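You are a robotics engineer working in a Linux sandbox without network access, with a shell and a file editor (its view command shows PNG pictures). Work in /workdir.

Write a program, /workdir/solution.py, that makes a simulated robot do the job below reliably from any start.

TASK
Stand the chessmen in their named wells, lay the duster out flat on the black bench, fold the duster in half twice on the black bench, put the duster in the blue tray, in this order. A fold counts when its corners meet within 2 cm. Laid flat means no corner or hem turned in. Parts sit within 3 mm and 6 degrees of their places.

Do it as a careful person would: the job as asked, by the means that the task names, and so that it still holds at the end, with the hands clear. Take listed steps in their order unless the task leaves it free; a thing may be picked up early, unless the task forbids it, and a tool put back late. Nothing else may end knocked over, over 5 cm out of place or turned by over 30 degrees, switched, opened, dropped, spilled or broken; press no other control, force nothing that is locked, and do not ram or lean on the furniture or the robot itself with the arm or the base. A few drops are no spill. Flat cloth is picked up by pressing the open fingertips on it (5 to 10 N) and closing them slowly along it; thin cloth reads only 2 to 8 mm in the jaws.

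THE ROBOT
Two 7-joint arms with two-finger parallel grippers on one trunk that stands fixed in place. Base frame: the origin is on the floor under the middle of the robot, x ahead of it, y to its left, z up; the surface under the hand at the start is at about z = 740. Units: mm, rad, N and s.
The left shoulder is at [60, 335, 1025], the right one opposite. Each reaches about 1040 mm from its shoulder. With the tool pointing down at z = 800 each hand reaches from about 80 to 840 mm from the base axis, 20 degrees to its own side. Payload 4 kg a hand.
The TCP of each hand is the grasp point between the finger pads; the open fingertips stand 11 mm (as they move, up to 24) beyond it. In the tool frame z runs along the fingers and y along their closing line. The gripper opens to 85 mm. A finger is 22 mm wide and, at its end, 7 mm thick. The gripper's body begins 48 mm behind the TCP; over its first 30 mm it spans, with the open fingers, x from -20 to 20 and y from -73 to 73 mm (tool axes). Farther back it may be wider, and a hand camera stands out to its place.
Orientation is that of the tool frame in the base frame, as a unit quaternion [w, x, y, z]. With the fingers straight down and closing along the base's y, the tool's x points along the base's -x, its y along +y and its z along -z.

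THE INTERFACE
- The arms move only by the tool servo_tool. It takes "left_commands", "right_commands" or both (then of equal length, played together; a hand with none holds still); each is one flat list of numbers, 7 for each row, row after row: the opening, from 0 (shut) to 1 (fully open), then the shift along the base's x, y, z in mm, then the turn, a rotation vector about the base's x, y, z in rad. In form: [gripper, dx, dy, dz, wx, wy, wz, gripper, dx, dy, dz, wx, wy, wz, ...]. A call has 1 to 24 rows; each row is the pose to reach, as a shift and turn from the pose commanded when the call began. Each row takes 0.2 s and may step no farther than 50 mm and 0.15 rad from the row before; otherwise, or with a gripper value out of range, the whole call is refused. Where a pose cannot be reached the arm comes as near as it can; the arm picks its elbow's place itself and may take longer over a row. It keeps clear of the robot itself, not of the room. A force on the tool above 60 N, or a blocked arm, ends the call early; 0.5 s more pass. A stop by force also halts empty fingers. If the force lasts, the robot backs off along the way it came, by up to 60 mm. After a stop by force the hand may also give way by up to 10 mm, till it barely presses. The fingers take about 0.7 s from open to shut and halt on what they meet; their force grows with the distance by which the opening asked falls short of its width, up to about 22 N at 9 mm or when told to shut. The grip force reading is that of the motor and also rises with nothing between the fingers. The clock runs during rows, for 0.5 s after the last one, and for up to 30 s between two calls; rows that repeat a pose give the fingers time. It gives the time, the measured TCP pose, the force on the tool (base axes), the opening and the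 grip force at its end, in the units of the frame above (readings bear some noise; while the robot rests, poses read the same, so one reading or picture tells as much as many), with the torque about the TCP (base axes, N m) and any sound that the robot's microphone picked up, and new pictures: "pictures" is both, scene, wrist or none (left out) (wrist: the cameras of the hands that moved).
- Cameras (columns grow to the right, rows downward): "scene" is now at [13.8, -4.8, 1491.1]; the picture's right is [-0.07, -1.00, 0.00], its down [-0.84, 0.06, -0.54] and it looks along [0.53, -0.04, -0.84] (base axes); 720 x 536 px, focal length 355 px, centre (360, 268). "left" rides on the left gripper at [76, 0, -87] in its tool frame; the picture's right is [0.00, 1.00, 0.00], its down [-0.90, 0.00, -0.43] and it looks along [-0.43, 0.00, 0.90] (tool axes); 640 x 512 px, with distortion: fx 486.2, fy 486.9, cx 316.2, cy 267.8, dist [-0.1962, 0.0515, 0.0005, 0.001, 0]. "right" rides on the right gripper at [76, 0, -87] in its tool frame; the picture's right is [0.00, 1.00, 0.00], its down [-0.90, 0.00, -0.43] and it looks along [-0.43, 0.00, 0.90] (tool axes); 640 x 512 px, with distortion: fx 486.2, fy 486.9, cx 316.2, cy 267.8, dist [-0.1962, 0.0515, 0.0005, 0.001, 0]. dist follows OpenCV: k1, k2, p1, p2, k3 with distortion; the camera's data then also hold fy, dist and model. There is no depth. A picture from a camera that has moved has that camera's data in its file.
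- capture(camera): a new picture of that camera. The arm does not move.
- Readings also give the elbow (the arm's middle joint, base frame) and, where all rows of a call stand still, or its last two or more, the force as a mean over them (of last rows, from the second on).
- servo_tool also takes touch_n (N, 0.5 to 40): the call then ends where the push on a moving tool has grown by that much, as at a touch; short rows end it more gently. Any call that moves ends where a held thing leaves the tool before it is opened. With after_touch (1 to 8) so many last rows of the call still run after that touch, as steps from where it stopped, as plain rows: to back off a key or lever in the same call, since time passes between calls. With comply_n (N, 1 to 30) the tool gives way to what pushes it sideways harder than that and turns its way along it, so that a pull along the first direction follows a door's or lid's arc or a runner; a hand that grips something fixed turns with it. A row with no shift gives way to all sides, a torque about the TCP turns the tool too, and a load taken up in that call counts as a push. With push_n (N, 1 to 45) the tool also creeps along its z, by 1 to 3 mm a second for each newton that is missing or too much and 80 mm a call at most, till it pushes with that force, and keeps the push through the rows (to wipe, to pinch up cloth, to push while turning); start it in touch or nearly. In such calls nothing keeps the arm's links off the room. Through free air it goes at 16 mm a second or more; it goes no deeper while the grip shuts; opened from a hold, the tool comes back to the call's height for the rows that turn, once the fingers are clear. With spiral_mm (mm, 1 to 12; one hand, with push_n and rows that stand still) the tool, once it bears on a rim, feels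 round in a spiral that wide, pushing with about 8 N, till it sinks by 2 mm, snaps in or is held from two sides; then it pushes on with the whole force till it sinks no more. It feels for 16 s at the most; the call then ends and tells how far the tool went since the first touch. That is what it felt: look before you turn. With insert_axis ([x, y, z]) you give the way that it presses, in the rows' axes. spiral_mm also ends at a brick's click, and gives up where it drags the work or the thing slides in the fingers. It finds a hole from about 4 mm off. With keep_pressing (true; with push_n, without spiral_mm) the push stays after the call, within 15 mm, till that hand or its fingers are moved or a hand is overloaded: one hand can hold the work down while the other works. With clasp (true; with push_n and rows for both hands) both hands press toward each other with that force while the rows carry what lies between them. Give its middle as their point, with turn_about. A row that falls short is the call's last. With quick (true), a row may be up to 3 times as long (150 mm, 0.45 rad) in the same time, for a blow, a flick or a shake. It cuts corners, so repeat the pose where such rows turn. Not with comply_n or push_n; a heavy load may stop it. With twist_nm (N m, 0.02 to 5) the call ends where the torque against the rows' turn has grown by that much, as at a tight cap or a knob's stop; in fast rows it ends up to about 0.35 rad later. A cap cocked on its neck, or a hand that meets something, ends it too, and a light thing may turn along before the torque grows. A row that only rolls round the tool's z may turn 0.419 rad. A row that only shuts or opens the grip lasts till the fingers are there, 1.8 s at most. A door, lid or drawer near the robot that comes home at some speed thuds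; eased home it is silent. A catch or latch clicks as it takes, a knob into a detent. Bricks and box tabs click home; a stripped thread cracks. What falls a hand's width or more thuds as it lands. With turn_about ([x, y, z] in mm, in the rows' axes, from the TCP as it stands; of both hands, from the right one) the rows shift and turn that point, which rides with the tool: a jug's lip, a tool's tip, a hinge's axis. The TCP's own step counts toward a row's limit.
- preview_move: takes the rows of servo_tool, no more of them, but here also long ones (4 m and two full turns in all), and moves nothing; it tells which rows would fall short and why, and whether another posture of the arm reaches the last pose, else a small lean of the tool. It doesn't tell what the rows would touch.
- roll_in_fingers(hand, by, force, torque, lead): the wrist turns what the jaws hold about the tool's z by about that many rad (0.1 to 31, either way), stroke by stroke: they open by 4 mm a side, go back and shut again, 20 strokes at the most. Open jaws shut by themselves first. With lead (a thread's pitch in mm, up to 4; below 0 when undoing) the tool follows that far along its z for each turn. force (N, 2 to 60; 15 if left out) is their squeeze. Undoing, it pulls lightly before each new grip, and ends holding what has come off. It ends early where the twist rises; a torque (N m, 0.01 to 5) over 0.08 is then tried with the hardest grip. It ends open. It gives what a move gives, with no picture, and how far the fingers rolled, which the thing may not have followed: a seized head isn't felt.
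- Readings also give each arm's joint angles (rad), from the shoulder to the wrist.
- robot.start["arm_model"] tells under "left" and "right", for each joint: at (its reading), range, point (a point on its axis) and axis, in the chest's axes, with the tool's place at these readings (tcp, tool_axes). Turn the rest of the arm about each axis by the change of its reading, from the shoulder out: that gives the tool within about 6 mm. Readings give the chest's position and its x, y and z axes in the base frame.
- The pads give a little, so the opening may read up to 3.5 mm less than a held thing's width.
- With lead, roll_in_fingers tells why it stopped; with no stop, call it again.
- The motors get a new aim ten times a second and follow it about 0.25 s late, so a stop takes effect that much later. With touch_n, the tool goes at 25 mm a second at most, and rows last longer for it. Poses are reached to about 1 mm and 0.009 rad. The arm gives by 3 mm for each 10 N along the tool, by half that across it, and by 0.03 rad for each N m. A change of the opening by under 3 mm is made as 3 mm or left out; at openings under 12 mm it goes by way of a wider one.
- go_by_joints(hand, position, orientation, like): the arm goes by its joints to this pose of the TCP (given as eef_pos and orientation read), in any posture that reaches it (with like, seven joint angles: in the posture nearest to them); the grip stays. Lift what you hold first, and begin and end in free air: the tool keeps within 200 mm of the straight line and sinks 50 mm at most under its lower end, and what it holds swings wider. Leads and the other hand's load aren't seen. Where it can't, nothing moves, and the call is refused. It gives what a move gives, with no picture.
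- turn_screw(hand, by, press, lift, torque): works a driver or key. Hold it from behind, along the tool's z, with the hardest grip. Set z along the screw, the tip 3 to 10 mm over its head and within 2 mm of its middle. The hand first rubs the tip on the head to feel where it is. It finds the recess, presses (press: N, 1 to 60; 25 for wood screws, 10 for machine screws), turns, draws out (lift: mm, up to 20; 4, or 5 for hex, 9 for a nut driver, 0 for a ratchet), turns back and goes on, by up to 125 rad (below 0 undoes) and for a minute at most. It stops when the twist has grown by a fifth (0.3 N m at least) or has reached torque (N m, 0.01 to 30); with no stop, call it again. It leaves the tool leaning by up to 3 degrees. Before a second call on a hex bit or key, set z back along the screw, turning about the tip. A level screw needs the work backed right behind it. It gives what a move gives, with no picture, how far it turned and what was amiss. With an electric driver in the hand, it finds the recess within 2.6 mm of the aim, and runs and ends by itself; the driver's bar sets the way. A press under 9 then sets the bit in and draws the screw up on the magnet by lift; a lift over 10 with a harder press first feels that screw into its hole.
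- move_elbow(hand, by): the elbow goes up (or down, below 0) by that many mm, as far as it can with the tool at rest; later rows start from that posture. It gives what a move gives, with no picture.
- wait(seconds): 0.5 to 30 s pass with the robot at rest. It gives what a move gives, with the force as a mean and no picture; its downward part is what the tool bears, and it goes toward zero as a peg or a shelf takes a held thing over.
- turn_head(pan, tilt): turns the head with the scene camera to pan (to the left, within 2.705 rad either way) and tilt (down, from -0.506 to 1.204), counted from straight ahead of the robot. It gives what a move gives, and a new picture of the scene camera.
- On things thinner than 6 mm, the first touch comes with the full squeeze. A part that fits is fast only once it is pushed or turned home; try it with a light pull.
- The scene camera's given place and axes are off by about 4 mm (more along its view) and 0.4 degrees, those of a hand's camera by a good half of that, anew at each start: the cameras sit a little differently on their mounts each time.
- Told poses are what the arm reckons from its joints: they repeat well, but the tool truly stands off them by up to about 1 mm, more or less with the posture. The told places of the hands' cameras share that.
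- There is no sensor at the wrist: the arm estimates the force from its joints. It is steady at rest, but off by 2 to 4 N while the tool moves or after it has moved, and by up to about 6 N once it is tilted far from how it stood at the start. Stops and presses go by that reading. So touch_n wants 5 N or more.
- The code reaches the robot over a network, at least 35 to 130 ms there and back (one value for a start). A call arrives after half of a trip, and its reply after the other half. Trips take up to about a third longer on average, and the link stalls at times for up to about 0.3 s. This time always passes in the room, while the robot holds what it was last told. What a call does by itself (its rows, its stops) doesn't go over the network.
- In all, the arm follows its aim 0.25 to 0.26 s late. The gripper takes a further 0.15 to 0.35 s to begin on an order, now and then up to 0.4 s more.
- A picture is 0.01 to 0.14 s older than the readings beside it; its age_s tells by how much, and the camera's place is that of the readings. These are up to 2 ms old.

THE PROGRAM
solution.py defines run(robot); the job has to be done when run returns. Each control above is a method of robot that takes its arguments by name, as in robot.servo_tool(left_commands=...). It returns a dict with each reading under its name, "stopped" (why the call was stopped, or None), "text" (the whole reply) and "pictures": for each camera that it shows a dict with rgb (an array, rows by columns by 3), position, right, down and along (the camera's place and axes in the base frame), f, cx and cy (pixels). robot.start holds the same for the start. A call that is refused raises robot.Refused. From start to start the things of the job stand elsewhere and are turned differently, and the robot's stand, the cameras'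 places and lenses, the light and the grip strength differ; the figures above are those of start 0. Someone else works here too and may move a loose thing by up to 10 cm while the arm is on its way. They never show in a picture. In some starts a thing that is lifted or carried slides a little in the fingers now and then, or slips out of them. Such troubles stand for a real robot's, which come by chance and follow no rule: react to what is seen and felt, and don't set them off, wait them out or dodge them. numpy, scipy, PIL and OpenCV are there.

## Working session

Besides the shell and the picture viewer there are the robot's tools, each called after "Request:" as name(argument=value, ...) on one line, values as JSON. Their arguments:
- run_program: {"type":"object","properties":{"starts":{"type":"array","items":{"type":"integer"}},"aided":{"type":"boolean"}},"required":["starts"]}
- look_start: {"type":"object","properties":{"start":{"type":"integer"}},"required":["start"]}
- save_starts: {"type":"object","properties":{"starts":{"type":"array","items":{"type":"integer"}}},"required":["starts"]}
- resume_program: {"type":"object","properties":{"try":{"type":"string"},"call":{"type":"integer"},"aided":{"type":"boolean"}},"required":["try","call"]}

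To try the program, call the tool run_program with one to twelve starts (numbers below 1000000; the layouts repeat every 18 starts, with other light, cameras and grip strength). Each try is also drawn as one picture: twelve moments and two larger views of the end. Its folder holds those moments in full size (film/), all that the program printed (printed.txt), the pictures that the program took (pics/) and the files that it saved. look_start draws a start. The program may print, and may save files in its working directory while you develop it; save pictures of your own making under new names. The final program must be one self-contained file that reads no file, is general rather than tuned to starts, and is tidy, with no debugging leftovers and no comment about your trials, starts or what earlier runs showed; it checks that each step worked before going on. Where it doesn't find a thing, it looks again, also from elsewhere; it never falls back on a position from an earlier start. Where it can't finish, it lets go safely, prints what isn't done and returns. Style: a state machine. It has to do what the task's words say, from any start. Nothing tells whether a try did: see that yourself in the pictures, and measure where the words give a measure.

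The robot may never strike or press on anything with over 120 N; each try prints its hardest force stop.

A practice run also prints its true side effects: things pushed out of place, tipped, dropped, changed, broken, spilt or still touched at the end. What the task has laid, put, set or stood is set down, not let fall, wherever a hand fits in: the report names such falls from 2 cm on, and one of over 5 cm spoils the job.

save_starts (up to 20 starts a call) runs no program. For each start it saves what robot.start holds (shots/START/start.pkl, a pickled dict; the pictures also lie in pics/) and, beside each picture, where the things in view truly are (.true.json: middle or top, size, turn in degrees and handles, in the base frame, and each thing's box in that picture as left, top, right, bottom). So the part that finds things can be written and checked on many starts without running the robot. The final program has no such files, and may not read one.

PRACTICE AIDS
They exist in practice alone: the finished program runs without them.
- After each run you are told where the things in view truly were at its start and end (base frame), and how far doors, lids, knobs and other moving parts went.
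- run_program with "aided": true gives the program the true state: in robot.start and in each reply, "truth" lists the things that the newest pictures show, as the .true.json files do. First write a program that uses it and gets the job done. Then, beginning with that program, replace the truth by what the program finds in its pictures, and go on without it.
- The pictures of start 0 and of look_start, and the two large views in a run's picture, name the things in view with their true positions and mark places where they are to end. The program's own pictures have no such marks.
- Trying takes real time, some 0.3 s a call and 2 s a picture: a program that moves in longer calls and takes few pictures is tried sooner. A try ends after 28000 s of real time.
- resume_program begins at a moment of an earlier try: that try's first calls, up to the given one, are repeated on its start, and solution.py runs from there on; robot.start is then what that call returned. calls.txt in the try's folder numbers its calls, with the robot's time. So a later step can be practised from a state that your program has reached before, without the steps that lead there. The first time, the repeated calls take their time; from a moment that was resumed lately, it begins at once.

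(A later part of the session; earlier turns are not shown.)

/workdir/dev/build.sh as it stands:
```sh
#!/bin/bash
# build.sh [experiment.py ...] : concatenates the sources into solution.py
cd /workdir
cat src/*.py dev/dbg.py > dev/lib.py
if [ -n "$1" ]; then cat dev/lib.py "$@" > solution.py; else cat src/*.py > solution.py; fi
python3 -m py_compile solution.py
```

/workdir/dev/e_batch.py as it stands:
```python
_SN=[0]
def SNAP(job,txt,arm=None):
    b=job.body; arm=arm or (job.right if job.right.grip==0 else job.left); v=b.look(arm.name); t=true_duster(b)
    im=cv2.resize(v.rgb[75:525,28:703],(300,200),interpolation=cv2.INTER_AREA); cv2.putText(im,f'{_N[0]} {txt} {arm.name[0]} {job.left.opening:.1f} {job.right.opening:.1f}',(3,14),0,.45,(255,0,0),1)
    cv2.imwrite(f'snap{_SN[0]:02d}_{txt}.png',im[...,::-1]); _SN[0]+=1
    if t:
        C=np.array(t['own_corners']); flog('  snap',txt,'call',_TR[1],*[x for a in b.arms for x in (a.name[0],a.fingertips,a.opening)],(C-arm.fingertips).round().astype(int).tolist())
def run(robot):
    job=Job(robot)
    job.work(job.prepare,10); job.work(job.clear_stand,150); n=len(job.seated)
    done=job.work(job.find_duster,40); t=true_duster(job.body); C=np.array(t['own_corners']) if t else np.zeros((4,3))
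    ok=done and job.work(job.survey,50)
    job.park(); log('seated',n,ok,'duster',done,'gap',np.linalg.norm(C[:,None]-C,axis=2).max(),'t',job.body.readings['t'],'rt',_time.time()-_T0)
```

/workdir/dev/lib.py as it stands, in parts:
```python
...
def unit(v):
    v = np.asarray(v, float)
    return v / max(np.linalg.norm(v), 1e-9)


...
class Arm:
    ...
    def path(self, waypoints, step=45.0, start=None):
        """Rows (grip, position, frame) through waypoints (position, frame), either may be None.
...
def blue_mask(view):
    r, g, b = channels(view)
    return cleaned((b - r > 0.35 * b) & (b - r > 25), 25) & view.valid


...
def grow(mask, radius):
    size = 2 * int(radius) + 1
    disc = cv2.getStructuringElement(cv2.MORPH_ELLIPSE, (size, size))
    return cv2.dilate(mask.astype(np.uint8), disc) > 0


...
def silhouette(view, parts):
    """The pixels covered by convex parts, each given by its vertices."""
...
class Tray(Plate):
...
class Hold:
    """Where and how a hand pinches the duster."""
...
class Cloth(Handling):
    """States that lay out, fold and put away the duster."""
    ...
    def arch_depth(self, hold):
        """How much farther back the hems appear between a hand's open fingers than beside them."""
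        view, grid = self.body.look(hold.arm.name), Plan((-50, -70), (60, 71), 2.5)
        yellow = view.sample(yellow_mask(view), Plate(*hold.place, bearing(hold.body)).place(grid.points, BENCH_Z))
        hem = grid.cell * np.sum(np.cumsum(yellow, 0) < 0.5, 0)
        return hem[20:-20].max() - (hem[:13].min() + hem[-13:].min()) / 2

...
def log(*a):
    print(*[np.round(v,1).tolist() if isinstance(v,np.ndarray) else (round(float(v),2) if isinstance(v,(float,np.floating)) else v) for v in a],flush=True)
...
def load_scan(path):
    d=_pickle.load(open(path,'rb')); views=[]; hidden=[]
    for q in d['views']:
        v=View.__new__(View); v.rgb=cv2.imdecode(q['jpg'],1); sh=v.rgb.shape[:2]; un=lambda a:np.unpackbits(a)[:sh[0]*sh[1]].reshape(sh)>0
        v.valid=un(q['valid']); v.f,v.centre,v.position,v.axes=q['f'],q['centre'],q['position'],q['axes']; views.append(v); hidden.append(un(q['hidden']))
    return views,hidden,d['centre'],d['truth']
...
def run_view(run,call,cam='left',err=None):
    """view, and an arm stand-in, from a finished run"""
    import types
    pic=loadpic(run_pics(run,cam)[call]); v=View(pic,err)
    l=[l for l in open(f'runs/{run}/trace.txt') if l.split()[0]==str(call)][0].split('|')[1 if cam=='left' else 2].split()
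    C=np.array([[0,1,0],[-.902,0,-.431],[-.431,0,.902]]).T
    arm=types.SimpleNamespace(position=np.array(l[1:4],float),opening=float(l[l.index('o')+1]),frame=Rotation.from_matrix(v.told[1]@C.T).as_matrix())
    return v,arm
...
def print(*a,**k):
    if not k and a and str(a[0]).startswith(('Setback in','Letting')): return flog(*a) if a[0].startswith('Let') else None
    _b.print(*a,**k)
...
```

```bash
cd /workdir && cat > dev/t_blue.py <<'E'
import sys,glob,json,re; sys.path.insert(0,'dev')
import lib; from lib import *
for d in sorted(glob.glob(f'runs/{sys.argv[1]}_start*')):
    S=[json.loads(l) for l in open(d+'/states.txt')]
    trays=[s['tray'] for s in S if s['tray']]
    out=[]
    for f in sorted(glob.glob(d+'/scan*.pkl')):
        views,hidden,c,t=load_scan(f)
        cnt=lambda tr:max(int(np.sum(blue_mask(v)&~grow(silhouette(v,[Tray(*tr).solid]),10))) for v in views)
        out.append(cnt(trays[0]))
    print(d[9:],np.round(trays[0],2)[:3],np.round(trays[-1],2)[:3],out,flush=True)
E
python3 dev/t_blue.py 060; python3 - <<'E'
import sys,re,glob,types; sys.path.insert(0,'dev')
import lib; from lib import *
for f in sorted(glob.glob('runs/060_start*/log.txt')):
    run=f[5:-8]; L=open(f).read().splitlines()
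    for i,l in enumerate(L):
        if 'snap arch' in l:
            call=int(l.split()[3]); m=re.search(r'l (\[.*?\]) ([0-9.]+) r (\[.*?\]) ([0-9.]+)',l); P={'left':np.array(eval(m[1])),'right':np.array(eval(m[3]))}
            cam='left' if float(m[2])>30 else 'right'; other='right' if cam=='left' else 'left'
            v,arm=run_view(run,call,cam); body=unit((P[other]-P[cam])[:2])
            job=types.SimpleNamespace(body=types.SimpleNamespace(look=lambda n:v)); arm.name=cam
            nxt=[x for x in L[i:] if x.startswith('scan ') and x.split()[1]!='by'][:1]; C=np.array(eval(re.search(r'\[\[.*\]\]',nxt[0]).group())) if nxt else np.zeros((4,3))
            print(run,Cloth.arch_depth(job,Hold(arm,P[cam][:2],body,60)),'gap',round(np.linalg.norm(C[:,None]-C,axis=2).max()))
E
```

```text
start0 [ 440.09 -429.64   -0.  ] [ 440.36 -429.83   -0.  ] [0, 0, 0, 0, 0, 0, 0, 0, 0, 0, 0, 0, 0, 0, 0, 0, 0, 0, 1668, 20, 1593, 1080, 1749, 1597]
start1 [ 4.3948e+02 -2.7911e+02 -1.0000e-02] [ 4.3990e+02 -2.7873e+02 -1.0000e-02] [0, 0, 0, 0, 0, 0, 0, 0, 0, 0, 0, 0, 0, 0, 0, 0, 0, 0, 0, 0, 0, 0, 0]
start11 [ 5.4006e+02 -3.2906e+02 -1.0000e-02] [ 5.4042e+02 -3.2922e+02 -1.0000e-02] [0, 0, 0, 0, 0, 0, 0, 0, 0]
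start12 [ 440.44 -430.51   -0.  ] [ 440.32 -430.31   -0.  ] [0, 0, 0, 0, 0, 0, 0, 0, 0, 0, 0]
start13 [ 488.97 -330.33   -0.  ] [ 489.23 -330.54   -0.  ] [0, 0, 0, 0, 0, 0, 0, 0, 0, 0, 0, 0]
start14 [ 441.06 -330.      0.  ] [ 441.05 -330.09    0.  ] [0, 0, 0, 0, 0, 0, 0, 0, 0, 0, 0, 0, 0, 0]
start16 [ 490.56 -479.88    0.  ] [ 490.59 -479.66    0.  ] [0, 0, 0, 0, 0, 0, 0, 0, 0, 0, 0, 0, 0, 0, 0, 0, 0, 0]
start17 [ 439.   -381.03   -0.  ] [ 439.09 -380.73   -0.  ] [0, 0, 0, 0, 0, 0, 0, 0, 0, 0, 0]
start2 [ 438.73 -280.54    0.  ] [ 4.3883e+02 -2.8361e+02 -2.0000e-02] [0, 0, 0, 0, 0, 0, 0, 0, 0, 0, 0, 0, 0, 0, 0, 0, 0, 0, 0, 0, 0, 0, 0, 0, 0]
start3 [ 438.54 -381.88   -0.  ] [ 438.32 -381.7    -0.  ] [0, 0, 0, 0, 0, 0, 0, 0, 0, 0, 0, 0, 0, 0, 0, 0, 0, 0]
start6 [ 439.52 -430.79   -0.  ] [ 439.63 -430.83   -0.  ] [0, 0, 0, 0, 0, 0, 0, 0, 0, 0, 0, 0, 0]
start8 [ 540.16 -379.18    0.  ] [ 540.27 -378.92    0.  ] [0, 0, 0, 0, 0, 0, 0, 0, 0, 0, 0, 0, 0, 0, 0, 0, 0, 0, 0, 0, 0, 0, 0, 0, 0, 0, 0, 0]
060_start0 53.75 gap 21
060_start1 31.25 gap 11
060_start11 35.0 gap 19
060_start12 63.75 gap 14
060_start13 50.0 gap 13
060_start14 26.25 gap 10
060_start16 22.5 gap 21
060_start17 42.5 gap 17
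060_start2 43.75 gap 9
060_start3 43.75 gap 16
060_start6 61.25 gap 15
060_start8 7.5 gap 122
060_start8 13.75 gap 26
```

```bash
cd /workdir && sed -i 's/job.find_duster,40/job.find_duster,56/' dev/e_batch.py && dev/build.sh dev/e_batch.py && cp -r src dev/src_v10
```

```text
(no output)
```

Request:
run_program(starts=[8,0,19,30,42,34,40,23,43,45,46,33], aided=true)

```text
start 8: the program ran to its end; ended at 2057 s after 1106 calls; force stops 0; side effects: none; picture: runs/061_start8/film.png
truly, at the start (base frame, mm): cream show stand middle [599.0, 198.0, 752.0], turned -81.0 degrees; red bishop middle [391.0, 152.0, 771.0], turned -45.0 degrees; red queen middle [434.0, 259.0, 779.0], turned 155.0 degrees; red king middle [576.0, 386.0, 786.0], turned -28.0 degrees; red bishop middle [486.0, 199.0, 771.0], turned 180.0 degrees; red rook middle [346.0, 59.0, 766.0], turned -90.0 degrees; red knight middle [425.0, 537.0, 769.0], turned -39.0 degrees; red knight middle [359.0, 333.0, 769.0], turned 166.0 degrees; red rook middle [402.0, 410.0, 766.0], turned 26.0 degrees; duster middle [653.0, 36.0, 763.0], its own corners [[681.0, 6.0, 744.0], [651.0, -48.0, 741.0], [597.0, 9.0, 741.0], [680.0, 145.0, 760.0]], 18% lying open; black bench top [710.0, -20.0, 740.0], turned -90.0 degrees; tray top [540.0, -380.0, 744.0], turned -90.0 degrees; blue tray middle [540.0, -380.0, 751.0], turned -90.0 degrees
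truly, at the end (base frame, mm): cream show stand middle [599.0, 198.0, 752.0], turned -81.0 degrees; red bishop middle [646.0, 130.0, 787.0], turned -52.0 degrees; red queen middle [631.0, 229.0, 795.0], turned 149.0 degrees; red king middle [638.0, 178.0, 802.0], turned -84.0 degrees; red bishop middle [623.0, 278.0, 787.0], turned 174.0 degrees; red rook middle [567.0, 269.0, 782.0], turned -81.0 degrees; red knight middle [576.0, 219.0, 785.0], turned -81.0 degrees; red knight middle [582.0, 169.0, 785.0], turned -81.0 degrees; red rook middle [591.0, 121.0, 782.0], turned 10.0 degrees; duster middle [522.0, -35.0, 748.0], its own corners [[464.0, 15.0, 741.0], [460.0, 37.0, 741.0], [461.0, 41.0, 741.0], [460.0, 45.0, 743.0]], 26% lying open; black bench top [710.0, -20.0, 740.0], turned -90.0 degrees; tray top [540.0, -380.0, 744.0], turned -90.0 degrees; blue tray middle [540.0, -380.0, 751.0], turned -90.0 degrees
seated 8 False duster False gap 30.33 t 2057.2 rt 4923.66

start 0: the program ran to its end; ended at 1999 s after 1083 calls; force stops 1, the hardest at 60 N; side effects: none; picture: runs/061_start0/film.png
truly, at the start (base frame, mm): cream show stand middle [578.0, 133.0, 752.0], turned -101.0 degrees; red bishop middle [254.0, 95.0, 771.0], turned 151.0 degrees; red queen middle [478.0, 412.0, 779.0], turned -168.0 degrees; red king middle [399.0, 151.0, 786.0], turned -99.0 degrees; red bishop middle [278.0, 225.0, 771.0], turned 125.0 degrees; red rook middle [261.0, 289.0, 766.0], turned 33.0 degrees; red knight middle [399.0, 244.0, 769.0], turned 15.0 degrees; red knight middle [331.0, 353.0, 769.0], turned 3.0 degrees; red rook middle [292.0, 162.0, 766.0], turned -24.0 degrees; duster middle [494.0, -67.0, 764.0], its own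 corners [[536.0, -87.0, 740.0], [518.0, -163.0, 741.0], [410.0, -84.0, 743.0], [529.0, 5.0, 741.0]], 20% lying open; black bench top [610.0, -70.0, 740.0], turned -90.0 degrees; tray top [440.0, -430.0, 744.0], turned -90.0 degrees
truly, at the end (base frame, mm): cream show stand middle [578.0, 133.0, 752.0], turned -101.0 degrees; red bishop middle [383.0, 94.0, 752.0], turned 72.0 degrees; red queen middle [619.0, 150.0, 795.0], turned -164.0 degrees; red king middle [609.0, 101.0, 802.0], turned -101.0 degrees; red bishop middle [629.0, 199.0, 787.0], turned 129.0 degrees; red rook middle [544.0, 63.0, 782.0], turned -11.0 degrees; red knight middle [554.0, 112.0, 785.0], turned -102.0 degrees; red knight middle [564.0, 161.0, 785.0], turned -102.0 degrees; red rook middle [574.0, 211.0, 782.0], turned -12.0 degrees; duster middle [479.0, -162.0, 743.0], its own corners [[604.0, -298.0, 761.0], [335.0, -297.0, 741.0], [336.0, -15.0, 751.0], [622.0, -34.0, 754.0]], 94% lying open; black bench top [610.0, -70.0, 740.0], turned -90.0 degrees; tray top [440.0, -430.0, 744.0], turned -90.0 degrees; blue tray middle [440.0, -430.0, 751.0], turned -90.0 degrees
seated 8 False duster False gap 389.89 t 1999.2 rt 4532.9

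start 19: the program ran to its end; ended at 1912 s after 1015 calls; force stops 0; side effects: none; picture: runs/061_start19/film.png
truly, at the start (base frame, mm): cream show stand middle [482.0, 428.0, 752.0], turned 83.0 degrees; red bishop middle [292.0, 301.0, 771.0], turned -70.0 degrees; red queen middle [327.0, 248.0, 779.0], turned 150.0 degrees; red king middle [288.0, 354.0, 786.0], turned 15.0 degrees; red bishop middle [328.0, 465.0, 771.0], turned -138.0 degrees; red rook middle [274.0, 466.0, 766.0], turned -160.0 degrees; red knight middle [235.0, 94.0, 769.0], turned -56.0 degrees; red knight middle [518.0, 254.0, 769.0], turned 76.0 degrees; red rook middle [632.0, 320.0, 766.0], turned 74.0 degrees; duster middle [472.0, 161.0, 765.0], its own corners [[542.0, 131.0, 753.0], [495.0, 74.0, 741.0], [407.0, 148.0, 741.0], [489.0, 262.0, 747.0]], 23% lying open; black bench top [610.0, 80.0, 740.0], turned -90.0 degrees; tray top [440.0, -280.0, 744.0], turned -90.0 degrees; leaflet middle [797.0, 399.0, 873.0], turned -81.0 degrees; blue tray middle [440.0, -280.0, 751.0], turned -90.0 degrees
truly, at the end (base frame, mm): cream show stand middle [482.0, 428.0, 752.0], turned 83.0 degrees; red bishop middle [437.0, 358.0, 787.0], turned -62.0 degrees; red queen middle [443.0, 407.0, 795.0], turned 158.0 degrees; red king middle [449.0, 457.0, 802.0], turned 82.0 degrees; red bishop middle [457.0, 506.0, 787.0], turned -130.0 degrees; red rook middle [512.0, 500.0, 782.0], turned 172.0 degrees; red knight middle [499.0, 401.0, 785.0], turned 82.0 degrees; red knight middle [505.0, 451.0, 785.0], turned 82.0 degrees; red rook middle [492.0, 351.0, 782.0], turned 84.0 degrees; duster middle [385.0, 49.0, 749.0], its own corners [[246.0,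 37.0, 758.0], [264.0, 51.0, 754.0], [378.0, 58.0, 741.0], [415.0, 70.0, 741.0]], 38% lying open; black bench top [610.0, 80.0, 740.0], turned -90.0 degrees; tray top [440.0, -280.0, 744.0], turned -90.0 degrees; blue tray middle [440.0, -280.0, 751.0], turned -90.0 degrees
seated 8 False duster False gap 173.03 t 1911.6 rt 4328.28

start 30: the program ran to its end; ended at 1765 s after 953 calls; force stops 0; side effects: none; picture: runs/061_start30/film.png
truly, at the start (base frame, mm): cream show stand middle [579.0, 94.0, 752.0], turned -93.0 degrees; red bishop middle [474.0, 187.0, 771.0], turned 140.0 degrees; red queen middle [228.0, 49.0, 779.0], turned -117.0 degrees; red king middle [453.0, 397.0, 786.0], turned 126.0 degrees; red bishop middle [343.0, 261.0, 771.0], turned 80.0 degrees; red rook middle [374.0, 327.0, 766.0], turned -65.0 degrees; red knight middle [344.0, 208.0, 769.0], turned -31.0 degrees; red knight middle [529.0, 311.0, 769.0], turned 59.0 degrees; red rook middle [307.0, 127.0, 766.0], turned -114.0 degrees; duster middle [454.0, -61.0, 758.0], its own corners [[496.0, -96.0, 745.0], [467.0, -171.0, 741.0], [392.0, -89.0, 741.0], [484.0, 34.0, 756.0]], 25% lying open; black bench top [610.0, -70.0, 740.0], turned -90.0 degrees; tray top [440.0, -430.0, 744.0], turned -90.0 degrees; blue tray middle [440.0, -430.0, 751.0], turned -90.0 degrees
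truly, at the end (base frame, mm): cream show stand middle [579.0, 94.0, 752.0], turned -93.0 degrees; red bishop middle [620.0, 166.0, 787.0], turned 136.0 degrees; red queen middle [616.0, 117.0, 795.0], turned -119.0 degrees; red king middle [613.0, 66.0, 802.0], turned 90.0 degrees; red bishop middle [611.0, 18.0, 787.0], turned 77.0 degrees; red rook middle [555.0, 21.0, 782.0], turned -94.0 degrees; red knight middle [561.0, 119.0, 785.0], turned -93.0 degrees; red knight middle [558.0, 70.0, 785.0], turned -93.0 degrees; red rook middle [564.0, 170.0, 782.0], turned -95.0 degrees; duster middle [318.0, -128.0, 756.0], its own corners [[300.0, -209.0, 741.0], [365.0, -147.0, 741.0], [339.0, 56.0, 741.0], [378.0, -156.0, 741.0]], 26% lying open; black bench top [610.0, -70.0, 740.0], turned -90.0 degrees; tray top [440.0, -430.0, 744.0], turned -90.0 degrees; blue tray middle [440.0, -430.0, 751.0], turned -90.0 degrees
seated 8 False duster False gap 267.85 t 1764.5 rt 4149.43

start 42: the program ran to its end; ended at 1885 s after 990 calls; force stops 0; side effects: none; picture: runs/061_start42/film.png
truly, at the start (base frame, mm): cream show stand middle [560.0, 172.0, 752.0], turned 115.0 degrees; red bishop middle [257.0, 188.0, 771.0], turned 44.0 degrees; red queen middle [363.0, 167.0, 779.0], turned 93.0 degrees; red king middle [336.0, 313.0, 786.0], turned 35.0 degrees; red bishop middle [569.0, 348.0, 771.0], turned 135.0 degrees; red rook middle [309.0, 187.0, 766.0], turned -81.0 degrees; red knight middle [268.0, 401.0, 769.0], turned -132.0 degrees; red knight middle [338.0, 413.0, 769.0], turned 145.0 degrees; red rook middle [329.0, 238.0, 766.0], turned 69.0 degrees; duster middle [456.0, -26.0, 761.0], its own corners [[508.0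, -32.0, 745.0], [493.0, -114.0, 747.0], [409.0, -62.0, 741.0], [438.0, 87.0, 741.0]], 22% lying open; black bench top [610.0, -70.0, 740.0], turned -90.0 degrees; tray top [440.0, -430.0, 744.0], turned -90.0 degrees; blue tray middle [440.0, -430.0, 751.0], turned -90.0 degrees; leaflet middle [862.0, 139.0, 873.0], turned -95.0 degrees
truly, at the end (base frame, mm): cream show stand middle [560.0, 172.0, 752.0], turned 115.0 degrees; red bishop middle [497.0, 225.0, 787.0], turned 38.0 degrees; red queen middle [538.0, 135.0, 795.0], turned 88.0 degrees; red king middle [517.0, 179.0, 802.0], turned 114.0 degrees; red bishop middle [559.0, 89.0, 787.0], turned 129.0 degrees; red rook middle [609.0, 113.0, 782.0], turned -66.0 degrees; red knight middle [567.0, 204.0, 785.0], turned 115.0 degrees; red knight middle [589.0, 159.0, 785.0], turned 115.0 degrees; red rook middle [547.0, 249.0, 782.0], turned 24.0 degrees; duster middle [432.0, -53.0, 747.0], its own corners [[409.0, -139.0, 741.0], [407.0, -118.0, 744.0], [367.0, -136.0, 750.0], [366.0, -124.0, 747.0]], 27% lying open; black bench top [610.0, -70.0, 740.0], turned -90.0 degrees; tray top [440.0, -430.0, 744.0], turned -90.0 degrees; blue tray middle [440.0, -430.0, 751.0], turned -90.0 degrees
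seated 8 False duster False gap 45.93 t 1885.0 rt 4283.75

start 34: the program ran to its end; ended at 897 s after 538 calls; force stops 0; side effects: none; picture: runs/061_start34/film.png
truly, at the start (base frame, mm): cream show stand middle [608.0, 242.0, 752.0], turned 124.0 degrees; red bishop middle [357.0, 328.0, 771.0], turned -141.0 degrees; red queen middle [377.0, 242.0, 779.0], turned -114.0 degrees; red king middle [299.0, -64.0, 786.0], turned -150.0 degrees; red bishop middle [367.0, 188.0, 771.0], turned -12.0 degrees; red rook middle [368.0, 80.0, 766.0], turned 11.0 degrees; red knight middle [309.0, 247.0, 769.0], turned 61.0 degrees; red knight middle [308.0, 95.0, 769.0], turned 0.0 degrees; red rook middle [432.0, 104.0, 766.0], turned -16.0 degrees; duster middle [566.0, -41.0, 763.0], its own corners [[620.0, -45.0, 756.0], [543.0, -130.0, 741.0], [520.0, 4.0, 792.0], [596.0, 53.0, 741.0]], 19% lying open; black bench top [660.0, -120.0, 740.0], turned -90.0 degrees; tray top [490.0, -480.0, 744.0], turned -90.0 degrees
truly, at the end (base frame, mm): cream show stand middle [608.0, 242.0, 752.0], turned 124.0 degrees; red bishop middle [619.0, 159.0, 787.0], turned -137.0 degrees; red queen middle [591.0, 201.0, 795.0], turned -111.0 degrees; red king middle [564.0, 242.0, 802.0], turned 124.0 degrees; red bishop middle [536.0, 284.0, 787.0], turned -9.0 degrees; red rook middle [666.0, 191.0, 782.0], turned 35.0 degrees; red knight middle [638.0, 233.0, 785.0], turned 125.0 degrees; red knight middle [610.0, 275.0, 785.0], turned 124.0 degrees; red rook middle [583.0, 316.0, 782.0], turned -57.0 degrees; duster middle [486.0, -487.0, 747.0], its own corners [[422.0, -555.0, 746.0], [419.0, -560.0, 746.0], [418.0, -561.0, 748.0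], [421.0, -556.0, 745.0]], 27% lying open; black bench top [660.0, -120.0, 740.0], turned -90.0 degrees; tray top [490.0, -480.0, 744.0], turned -90.0 degrees; blue tray middle [490.0, -480.0, 751.0], turned -90.0 degrees
seated 8 True duster True gap 7.48 t 896.8 rt 2142.13

start 40: the program ran to its end; ended at 2119 s after 1189 calls; force stops 0; side effects: none; picture: runs/061_start40/film.png
truly, at the start (base frame, mm): cream show stand middle [535.0, 202.0, 752.0], turned -177.0 degrees; red bishop middle [250.0, 284.0, 771.0], turned 117.0 degrees; red queen middle [307.0, 286.0, 779.0], turned 48.0 degrees; red king middle [329.0, 574.0, 786.0], turned 127.0 degrees; red bishop middle [506.0, 364.0, 771.0], turned -146.0 degrees; red rook middle [487.0, 435.0, 766.0], turned -99.0 degrees; red knight middle [276.0, 189.0, 769.0], turned 129.0 degrees; red knight middle [354.0, 371.0, 769.0], turned 151.0 degrees; red rook middle [406.0, 438.0, 766.0], turned -169.0 degrees; duster middle [468.0, 36.0, 764.0], its own corners [[527.0, 19.0, 741.0], [520.0, -66.0, 741.0], [404.0, 53.0, 775.0], [442.0, 134.0, 773.0]], 20% lying open; black bench top [610.0, 30.0, 740.0], turned -90.0 degrees; tray top [440.0, -330.0, 744.0], turned -90.0 degrees; leaflet middle [833.0, 266.0, 873.0], turned -104.0 degrees; blue tray middle [440.0, -330.0, 751.0], turned -90.0 degrees
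truly, at the end (base frame, mm): cream show stand middle [535.0, 202.0, 752.0], turned -177.0 degrees; red bishop middle [462.0, 162.0, 787.0], turned 45.0 degrees; red queen middle [562.0, 166.0, 795.0], turned 51.0 degrees; red king middle [512.0, 164.0, 802.0], turned 180.0 degrees; red bishop middle [611.0, 169.0, 787.0], turned -143.0 degrees; red rook middle [459.0, 218.0, 782.0], turned -85.0 degrees; red knight middle [509.0, 220.0, 785.0], turned -177.0 degrees; red knight middle [558.0, 222.0, 785.0], turned -177.0 degrees; red rook middle [609.0, 225.0, 782.0], turned -176.0 degrees; duster middle [363.0, -38.0, 751.0], its own corners [[248.0, -23.0, 741.0], [256.0, -23.0, 741.0], [307.0, 12.0, 741.0], [460.0, 46.0, 742.0]], 29% lying open; black bench top [610.0, 30.0, 740.0], turned -90.0 degrees; tray top [440.0, -330.0, 744.0], turned -90.0 degrees; blue tray middle [440.0, -330.0, 751.0], turned -90.0 degrees
seated 8 False duster False gap 222.95 t 2118.6 rt 4821.7

start 23: the program ran to its end; ended at 971 s after 563 calls; force stops 0; side effects: none; picture: runs/061_start23/film.png
truly, at the start (base frame, mm): cream show stand middle [583.0, 339.0, 752.0], turned 147.0 degrees; red bishop middle [361.0, 284.0, 771.0], turned 24.0 degrees; red queen middle [422.0, 173.0, 779.0], turned -86.0 degrees; red king middle [338.0, 146.0, 786.0], turned 42.0 degrees; red bishop middle [381.0, 434.0, 771.0], turned 147.0 degrees; red rook middle [358.0, 227.0, 766.0], turned 179.0 degrees; red knight middle [590.0, 150.0, 769.0], turned 57.0 degrees; red knight middle [511.0, 178.0, 769.0], turned 179.0 degrees; red rook middle [309.0, 203.0, 766.0], turned -95.0 degrees; duster middle [538.0, 21.0, 757.0], its own corners [[605.0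, -20.0, 750.0], [531.0, -88.0, 741.0], [475.0, 25.0, 741.0], [574.0, 108.0, 741.0]], 22% lying open; black bench top [660.0, -20.0, 740.0], turned -90.0 degrees; tray top [490.0, -380.0, 744.0], turned -90.0 degrees; leaflet middle [884.0, 243.0, 873.0], turned -97.0 degrees; blue tray middle [490.0, -380.0, 751.0], turned -90.0 degrees
truly, at the end (base frame, mm): cream show stand middle [583.0, 339.0, 752.0], turned 147.0 degrees; red bishop middle [627.0, 269.0, 787.0], turned 21.0 degrees; red queen middle [585.0, 295.0, 795.0], turned -90.0 degrees; red king middle [543.0, 323.0, 802.0], turned -34.0 degrees; red bishop middle [501.0, 350.0, 787.0], turned 144.0 degrees; red rook middle [657.0, 315.0, 782.0], turned 149.0 degrees; red knight middle [572.0, 371.0, 785.0], turned 147.0 degrees; red knight middle [615.0, 343.0, 785.0], turned 147.0 degrees; red rook middle [532.0, 397.0, 782.0], turned -123.0 degrees; duster middle [486.0, -387.0, 747.0], its own corners [[426.0, -464.0, 745.0], [419.0, -455.0, 748.0], [421.0, -458.0, 746.0], [420.0, -457.0, 745.0]], 26% lying open; black bench top [660.0, -20.0, 740.0], turned -90.0 degrees; tray top [487.0, -380.0, 744.0], turned -90.0 degrees; blue tray middle [487.0, -380.0, 751.0], turned -90.0 degrees
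seated 8 True duster True gap 11.79 t 971.0 rt 2349.72

start 43: the program ran to its end; ended at 2003 s after 996 calls; force stops 0; side effects: none; picture: runs/061_start43/film.png
truly, at the start (base frame, mm): cream show stand middle [552.0, 364.0, 752.0], turned -156.0 degrees; red bishop middle [311.0, 402.0, 771.0], turned 77.0 degrees; red queen middle [526.0, 179.0, 779.0], turned 151.0 degrees; red king middle [375.0, 319.0, 786.0], turned 57.0 degrees; red bishop middle [324.0, 131.0, 771.0], turned 97.0 degrees; red rook middle [376.0, 421.0, 766.0], turned 127.0 degrees; red knight middle [421.0, 92.0, 769.0], turned 98.0 degrees; red knight middle [590.0, 197.0, 769.0], turned 94.0 degrees; red rook middle [385.0, 155.0, 766.0], turned 93.0 degrees; duster middle [537.0, -66.0, 763.0], its own corners [[577.0, -82.0, 747.0], [545.0, -154.0, 741.0], [491.0, -85.0, 741.0], [558.0, 34.0, 741.0]], 19% lying open; black bench top [660.0, -70.0, 740.0], turned -90.0 degrees; tray top [490.0, -430.0, 744.0], turned -90.0 degrees; blue tray middle [490.0, -430.0, 751.0], turned -90.0 degrees; leaflet middle [839.0, 207.0, 873.0], turned -76.0 degrees
truly, at the end (base frame, mm): cream show stand middle [552.0, 364.0, 752.0], turned -156.0 degrees; red bishop middle [636.0, 362.0, 787.0], turned 71.0 degrees; red queen middle [590.0, 341.0, 795.0], turned 146.0 degrees; red king middle [544.0, 321.0, 802.0], turned 24.0 degrees; red bishop middle [499.0, 300.0, 787.0], turned 91.0 degrees; red rook middle [612.0, 413.0, 782.0], turned 117.0 degrees; red knight middle [566.0, 392.0, 785.0], turned -155.0 degrees; red knight middle [521.0, 372.0, 785.0], turned -155.0 degrees; red rook middle [476.0, 351.0, 782.0], turned 115.0 degrees; duster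 middle [486.0, -436.0, 747.0], its own corners [[427.0, -505.0, 745.0], [422.0, -510.0, 749.0], [422.0, -509.0, 747.0], [419.0, -507.0, 747.0]], 27% lying open; black bench top [660.0, -70.0, 740.0], turned -90.0 degrees; tray top [490.0, -430.0, 744.0], turned -90.0 degrees; blue tray middle [490.0, -430.0, 751.0], turned -90.0 degrees
seated 8 True duster True gap 8.49 t 2003.0 rt 4181.83

start 45: the program ran to its end; ended at 882 s after 524 calls; force stops 0; side effects: none; picture: runs/061_start45/film.png
truly, at the start (base frame, mm): cream show stand middle [606.0, 384.0, 752.0], turned 102.0 degrees; red bishop middle [561.0, 210.0, 771.0], turned 140.0 degrees; red queen middle [504.0, 190.0, 779.0], turned -166.0 degrees; red king middle [443.0, 491.0, 786.0], turned -154.0 degrees; red bishop middle [480.0, 419.0, 771.0], turned -158.0 degrees; red rook middle [338.0, 318.0, 766.0], turned 92.0 degrees; red knight middle [382.0, 205.0, 769.0], turned 85.0 degrees; red knight middle [294.0, 192.0, 769.0], turned 20.0 degrees; red rook middle [323.0, 542.0, 766.0], turned 6.0 degrees; duster middle [589.0, 49.0, 760.0], its own corners [[657.0, 11.0, 741.0], [589.0, -54.0, 741.0], [529.0, 66.0, 741.0], [620.0, 142.0, 741.0]], 22% lying open; black bench top [660.0, 30.0, 740.0], turned -90.0 degrees; tray top [490.0, -330.0, 744.0], turned -90.0 degrees; blue tray middle [490.0, -330.0, 751.0], turned -90.0 degrees
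truly, at the end (base frame, mm): cream show stand middle [606.0, 384.0, 752.0], turned 102.0 degrees; red bishop middle [556.0, 449.0, 787.0], turned 137.0 degrees; red queen middle [577.0, 352.0, 795.0], turned -169.0 degrees; red king middle [565.0, 401.0, 802.0], turned -66.0 degrees; red bishop middle [587.0, 303.0, 787.0], turned -160.0 degrees; red rook middle [609.0, 461.0, 782.0], turned 104.0 degrees; red knight middle [631.0, 364.0, 785.0], turned 102.0 degrees; red knight middle [620.0, 414.0, 785.0], turned 103.0 degrees; red rook middle [642.0, 314.0, 782.0], turned 14.0 degrees; duster middle [489.0, -329.0, 747.0], its own corners [[421.0, -258.0, 746.0], [418.0, -260.0, 746.0], [417.0, -259.0, 747.0], [422.0, -265.0, 745.0]], 25% lying open; black bench top [660.0, 30.0, 740.0], turned -90.0 degrees; tray top [490.0, -330.0, 744.0], turned -90.0 degrees; blue tray middle [490.0, -330.0, 751.0], turned -90.0 degrees
seated 8 True duster True gap 8.06 t 882.4 rt 2121.89

start 46: the program ran to its end; ended at 1979 s after 1125 calls; force stops 0; side effects: none; picture: runs/061_start46/film.png
truly, at the start (base frame, mm): cream show stand middle [645.0, 318.0, 752.0], turned 180.0 degrees; red bishop middle [412.0, 392.0, 771.0], turned 2.0 degrees; red queen middle [506.0, 383.0, 779.0], turned 70.0 degrees; red king middle [460.0, 197.0, 786.0], turned 65.0 degrees; red bishop middle [368.0, 519.0, 771.0], turned 100.0 degrees; red rook middle [705.0, 491.0, 766.0], turned 147.0 degrees; red knight middle [600.0, 443.0, 769.0], turned -2.0 degrees; red knight middle [356.0, 406.0, 769.0], turned 142.0 degrees; red rook middle [438.0, 316.0, 766.0], turned -98.0 degrees; duster middle [616.0, 141.0, 761.0], its own corners [[672.0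, 88.0, 743.0], [597.0, 54.0, 741.0], [575.0, 158.0, 761.0], [673.0, 214.0, 741.0]], 20% lying open; black bench top [710.0, 30.0, 740.0], turned -90.0 degrees; tray top [540.0, -330.0, 744.0], turned -90.0 degrees
truly, at the end (base frame, mm): cream show stand middle [645.0, 318.0, 752.0], turned 180.0 degrees; red bishop middle [570.0, 283.0, 787.0], turned 1.0 degrees; red queen middle [670.0, 283.0, 795.0], turned 70.0 degrees; red king middle [620.0, 283.0, 802.0], turned -1.0 degrees; red bishop middle [720.0, 283.0, 787.0], turned 100.0 degrees; red rook middle [720.0, 338.0, 782.0], turned -178.0 degrees; red knight middle [618.0, 339.0, 785.0], turned 180.0 degrees; red knight middle [669.0, 338.0, 785.0], turned -180.0 degrees; red rook middle [570.0, 339.0, 782.0], turned -91.0 degrees; duster middle [448.0, 14.0, 744.0], its own corners [[570.0, 176.0, 741.0], [369.0, 81.0, 741.0], [318.0, -148.0, 741.0], [596.0, -108.0, 741.0]], 83% lying open; black bench top [710.0, 30.0, 740.0], turned -90.0 degrees; tray top [540.0, -330.0, 744.0], turned -90.0 degrees; blue tray middle [540.0, -330.0, 751.0], turned -90.0 degrees
seated 8 False duster False gap 410.46 t 1979.4 rt 4313.48

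start 33: the program ran to its end; ended at 930 s after 572 calls; force stops 0; side effects: none; picture: runs/061_start33/film.png
truly, at the start (base frame, mm): cream show stand middle [574.0, 271.0, 752.0], turned -87.0 degrees; red bishop middle [369.0, 524.0, 771.0], turned -88.0 degrees; red queen middle [305.0, 349.0, 779.0], turned 147.0 degrees; red king middle [453.0, 462.0, 786.0], turned 39.0 degrees; red bishop middle [309.0, 194.0, 771.0], turned -119.0 degrees; red rook middle [440.0, 306.0, 766.0], turned -166.0 degrees; red knight middle [438.0, 382.0, 769.0], turned -5.0 degrees; red knight middle [446.0, 206.0, 769.0], turned -101.0 degrees; red rook middle [348.0, 268.0, 766.0], turned 54.0 degrees; duster middle [510.0, 66.0, 760.0], its own corners [[582.0, 53.0, 746.0], [533.0, -3.0, 741.0], [444.0, 96.0, 762.0], [503.0, 189.0, 751.0]], 22% lying open; black bench top [660.0, 30.0, 740.0], turned -90.0 degrees; tray top [490.0, -330.0, 744.0], turned -90.0 degrees; blue tray middle [490.0, -330.0, 751.0], turned -90.0 degrees
truly, at the end (base frame, mm): cream show stand middle [574.0, 271.0, 752.0], turned -87.0 degrees; red bishop middle [606.0, 348.0, 787.0], turned -86.0 degrees; red queen middle [609.0, 298.0, 795.0], turned 149.0 degrees; red king middle [611.0, 247.0, 802.0], turned 90.0 degrees; red bishop middle [614.0, 197.0, 787.0], turned -116.0 degrees; red rook middle [550.0, 345.0, 782.0], turned -178.0 degrees; red knight middle [555.0, 244.0, 785.0], turned -87.0 degrees; red knight middle [553.0, 294.0, 785.0], turned -87.0 degrees; red rook middle [557.0, 195.0, 782.0], turned 91.0 degrees; duster middle [487.0, -334.0, 747.0], its own corners [[420.0, -404.0, 747.0], [419.0, -404.0, 746.0], [420.0, -408.0,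 746.0], [422.0, -403.0, 745.0]], 26% lying open; black bench top [660.0, 30.0, 740.0], turned -90.0 degrees; tray top [490.0, -330.0, 744.0], turned -90.0 degrees; blue tray middle [490.0, -330.0, 751.0], turned -90.0 degrees
seated 8 True duster True gap 5.48 t 930.5 rt 2449.46
```

```bash
cd /workdir && python3 dev/brief.py 061 3000; echo; python3 dev/brief.py 060 3000
```

```text
start0 19 21 !take:rook is not where it was 193! find@347 21 c+ 22 c+ 40 cc- !spread:there is no room to lay the duster down 322! find@517 32 cc- 40 40 cc+ 43 cc- 44 44 CC- 42 41 cc- 39 39 cc- 34 cc- 35 cc+ 51 50 CC- 50 CH+ 83 CC- 85 cc+ 86 CH- 90 CH+ 82 CC- 99 CC- 101u1.8 CC- 100 hh+ 84 HC- 90 HC+ 91 cc- 78 cc- 69 CC+ 71 HC-
start8 17 25 find@341 24 cc+ 27 27 cc- 61 60 CC+ 95 CC- 99 CC+ 103u0.7 F1(11)u0.7 F2(12)u0.8 SQ(12)u1.3 SQ(33) c+ 25 c+ 20 19 c+ 29 CH- 49 49 CC+ 84 CC- 104u0.6 F1(7)u0.5 F2(35) c+ 31 cc- 34 34 cc+ 37 37 CH+ 51 51 CH+ 53 53 cc- 80 CC+ 91 CC- 102u1.0 F1(9)u0.5 F2(30)u1.4
start19 21 find@287 21 cc- 35 35 cc+ 45 45 HC- 79 HC- 95 CC+ 101u1.4 CC- 102u0.9 F1(38)u1.8 CC- 103u0.7 F1(12)u0.4 F2(13)u0.8 SQ(20)u1.1 SQ(21)u1.1 SQ(21)u1.1 SQ(19)u1.1 c+ 38 cc- 54 CC+ 97 CC+ 100u1.9 CC- 103u1.1 CC- 102u1.1 CC- 103u1.3 CC- 101u1.4 CC- 103u0.7 F1(9)u0.7 F2(20)u1.5 SQ(10) c+ 37
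start23 20 find@282 20 cc- 35 34 HC+ 47 47 CH- 57 CH- 95 CC+ 103u0.6 F1(7)u0.5 F2(18)u1.4 SQ(8)u0.9 TRAY(14)u1.1 TRAY(12)u1.0
start30 24 find@270 24 cc- !spread:there is no room to lay the duster down 237! find@349 20 cc- !spread:there is no room to lay the duster down 274! find@418 26 c+ 35 cc+ !spread:left : out of reach 329! find@551 15 c+ 17 17 c+ 26 c+ 28 c+ 33 cc+ !spread:left : out of reach 466! find@834 22 c+ 33 c+ 31 c+ 30 cc- 35 34 cc+ 32 32 c+ 24 c+ 25 c+ 19 c+ 32 HH- 72 hh- !spread:there is no room to lay the duster down 794! find@1475 23 cc- !spread:there is no room to lay the duster down 846! find@1564 27 cc- !spread:there is no room to lay the duster down 889! find@1644 23 cc- !spread:there is no room to lay the duster down 931! find@1723 25
start33 21 21 find@312 21 c+ 29 cc+ 33 33 cc- 72 cc- 83 HC- 94 CC- 103u0.5 F1(1)u0.4 F2(15)u0.9 SQ(7)u0.5 TRAY(5)u0.5
start34 18 find@261 17 c+ 27 cc- 50 49 CH+ 76 CC- 99 CC+ 102u0.9 F1(7)u0.3 F2(8)u0.8 SQ(9)u1.1 SQ(5)u0.7 TRAY(7)u0.8
start40 18 19 !carry:; the commanded pose is now the measured one 160! !carry:; the commanded pose is now the measured one 179! 19 find@408 19 h+ 34 cc- !spread:there is no room to lay the duster down 352! find@554 31 cc+ 31 29 cc- 89 CC+ 88 CC+ 101u1.7 CC- 103u1.0 F1(6)u0.7 F2(57) c+ 24 c+ 30 cc- 35 35 cc- 36 33 cc+ 43 43 cc- 44 43 cc- 47 47 CH- 41 41 CC+ 71 cc- 70 CC+ 100 CC- 103u0.8 F1(7)u0.6 F2(20)u1.6 SQ(35)u1.2 SQ(9)u2.0 c+ 24 c+
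start42 20 find@276 20 cc- 32 31 cc+ 64 HC- 94 CC+ 101u1.5 CC- 102u0.5 F1(5)u0.5 F2(15)u1.1 SQ !square_up:fingers did not get all the layers 446! find@774 25u1.4 SQ !square_up:fingers did not get all the layers 474! find@832 25u1.5 SQ !square_up:fingers did not get all the layers 501! find@885 26u1.5 SQ !square_up:fingers did not get all the layers 528! find@939 26u1.5 c+ 39 cc+ 59 59 HH- 102u0.5 F1(11)u1.2 CC- 52 52 CH+ 53 cc- 40 cc- 56 52 HC+ 81 cc- 89 CC- 100 CC- 102u0.8 F1(21)u1.0 F2(46)
start43 18 find@285 18 c+ 31 cc- 43 HC+ 63 CC- 101u1.6 CC- 99 CC- 95 CC+ 101u1.3 CC- 100 CC- 98 HC- 100 CC- 104u1.1 CC- 99 CC- 104u1.0 CC- 100 CC- 98 HC- 96 CC- 102u1.2 CC- 97 CC- 103u1.1 CC- 99 CC- 103u1.2 CC- 102u1.1 CC- 103u1.0 F1(7)u0.4 F2(19)u0.9 SQ(8)u0.8 TRAY(8)u0.9
start45 21 find@299 21 cc- 34 33 CH+ 69 68 CH+ 83 CC- 99 CC+ 103u0.8 F1(7)u0.8 F2(17)u1.3 SQ(8)u0.6 TRAY(8)u0.6
start46 19 31 !carry:stand is not where it was 224! find@367 31 cc- 32 32 cc+ 89 90 CH- 99 CC- 101u1.6 CC- 102u1.1 CC- 103u0.8 F1(8)u0.5 F2(15)u0.6 SQ(46) c+ 35 cc+ 47 46 CH- 80 CC+ 99 CC- 101u1.6 CC- 102u1.1 CC- 98 CC- 102u1.1 CC- 102u0.7 F1(6)u0.7 F2(24)u1.3 SQ !square_up:fingers did not get all the layers 902! find@1584 26u1.9 c+ 32 cc+ 51 cc- 45 43 CC+ 61 cc- 51 50 CC+

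start0 19 21 find@330 21 c+ 51 c+ 31 CH+ 59 CC- 94 HC+ 96 CC- 102u0.8 F1(7)u0.8 F2(21)u1.0 c+ 38 HC- 40 40 cc+ 35 35 cc- !spread:; the commanded pose is now the measured one 574! find@1058 32 cc- 40 cc+ 39 cc- 41 cc+ 46 46 CH- 64 HC+ 98 CH-
start1 21 !take:knight has slipped 155! find@316 22 cc- 41 37 CH+ 60 59 CH- 82 CC+ 79 HC- 100 CC- !spread:left : out of reach 410! find@672 101 CC- 98 CC+ 101u1.3 CC- 102 CC- 102 CC- 101u0.7 F1(5)u0.5 F2(11)u0.6 TRAY(14)u1.1 mv 24 c+ 38 cc+ 64 63 HC- 101 CC-
start2 20 find@298 20 c+ 27 cc- 42 41 HC+ 44 45 HC+ 34 34 cc- 46 46 HC+ 40 40 HC- 48 48 CC- 82 CC- 100u1.8 CC- 103u1.2 CC- 104u1.1 CC- 73 73 CC+ 103u0.7 F1(3)u0.6 F2(9)u0.8 TRAY(4)u0.5
start3 18 21 find@324 21 c+ 21 c+ 31 cc- 31 31 HC- 56 56 HC+ 84 cc- 82 HC+ 99 CH- 100u1.9 CC- 97 HC- 102u0.8 F1(13)u0.6 F2(16)u0.7 TRAY(10)u0.7
start6 20 find@286 20 cc- 35 34 c+ 43 c+ 42 cc- 83 82 CC+ 99 HC- 102u0.9 F1(27)u0.4 F2(15)u0.7 TRAY(9)u0.4
start8 17 21 find@342 21 cc+ 21 21 cc+ 26 26 cc- 27 24 cc- 37 35 cc+ 52 CC- 90 CC+ 100 CC- 102u0.9 F1(5)u0.5 F2(122) c+ 23 c+ 33 cc+ 36 36 cc- 42 42 cc- 97 CH+ 90 CC- 101u0.9 F1(6)u0.6 F2(26)u1.9
start11 24 find@286 24 cc- 39 36 cc+ 76 CH- 101u0.8 F1(7)u0.4 F2(19)u0.8 TRAY(11)u0.6
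start12 24 find@298 24 cc- 35 35 cc+ 44 CC- 86 CC+ 98 CC- 103u0.6 F1(9)u0.6 F2(14)u0.6 TRAY(8)u0.6
start13 20 30 find@347 30 cc- 48 46 cc+ 87 HC- 101 CC- 103u1.2 CC- 103u0.7 F1(13)u0.5 F2(13)u0.5 TRAY(10)u0.4
start14 25 26 find@354 26 cc- 37 36 cc+ 41 41 CH+ 78 HH- 101 CC+ 102 CC+ 102u0.8 F1(5)u0.3 F2(10)u0.6 TRAY(9)u0.6
start16 18 find@276 17 c+ 34 cc- 41 40 HC+ 45 45 HC- 83 CH- 71 hh+ 80 HC- 89 CC+ 101u1.6 CC- 100 CC- 98 CC- 102u0.8 F1(8)u0.6 F2(21)u1.0 TRAY(8)u0.8
start17 21 find@288 21 cc- 22 20 cc+ 30 27 c+ 60 CC- 103u0.8 F1(12)u0.9 F2(17)u0.6 TRAY(8)u0.9
```

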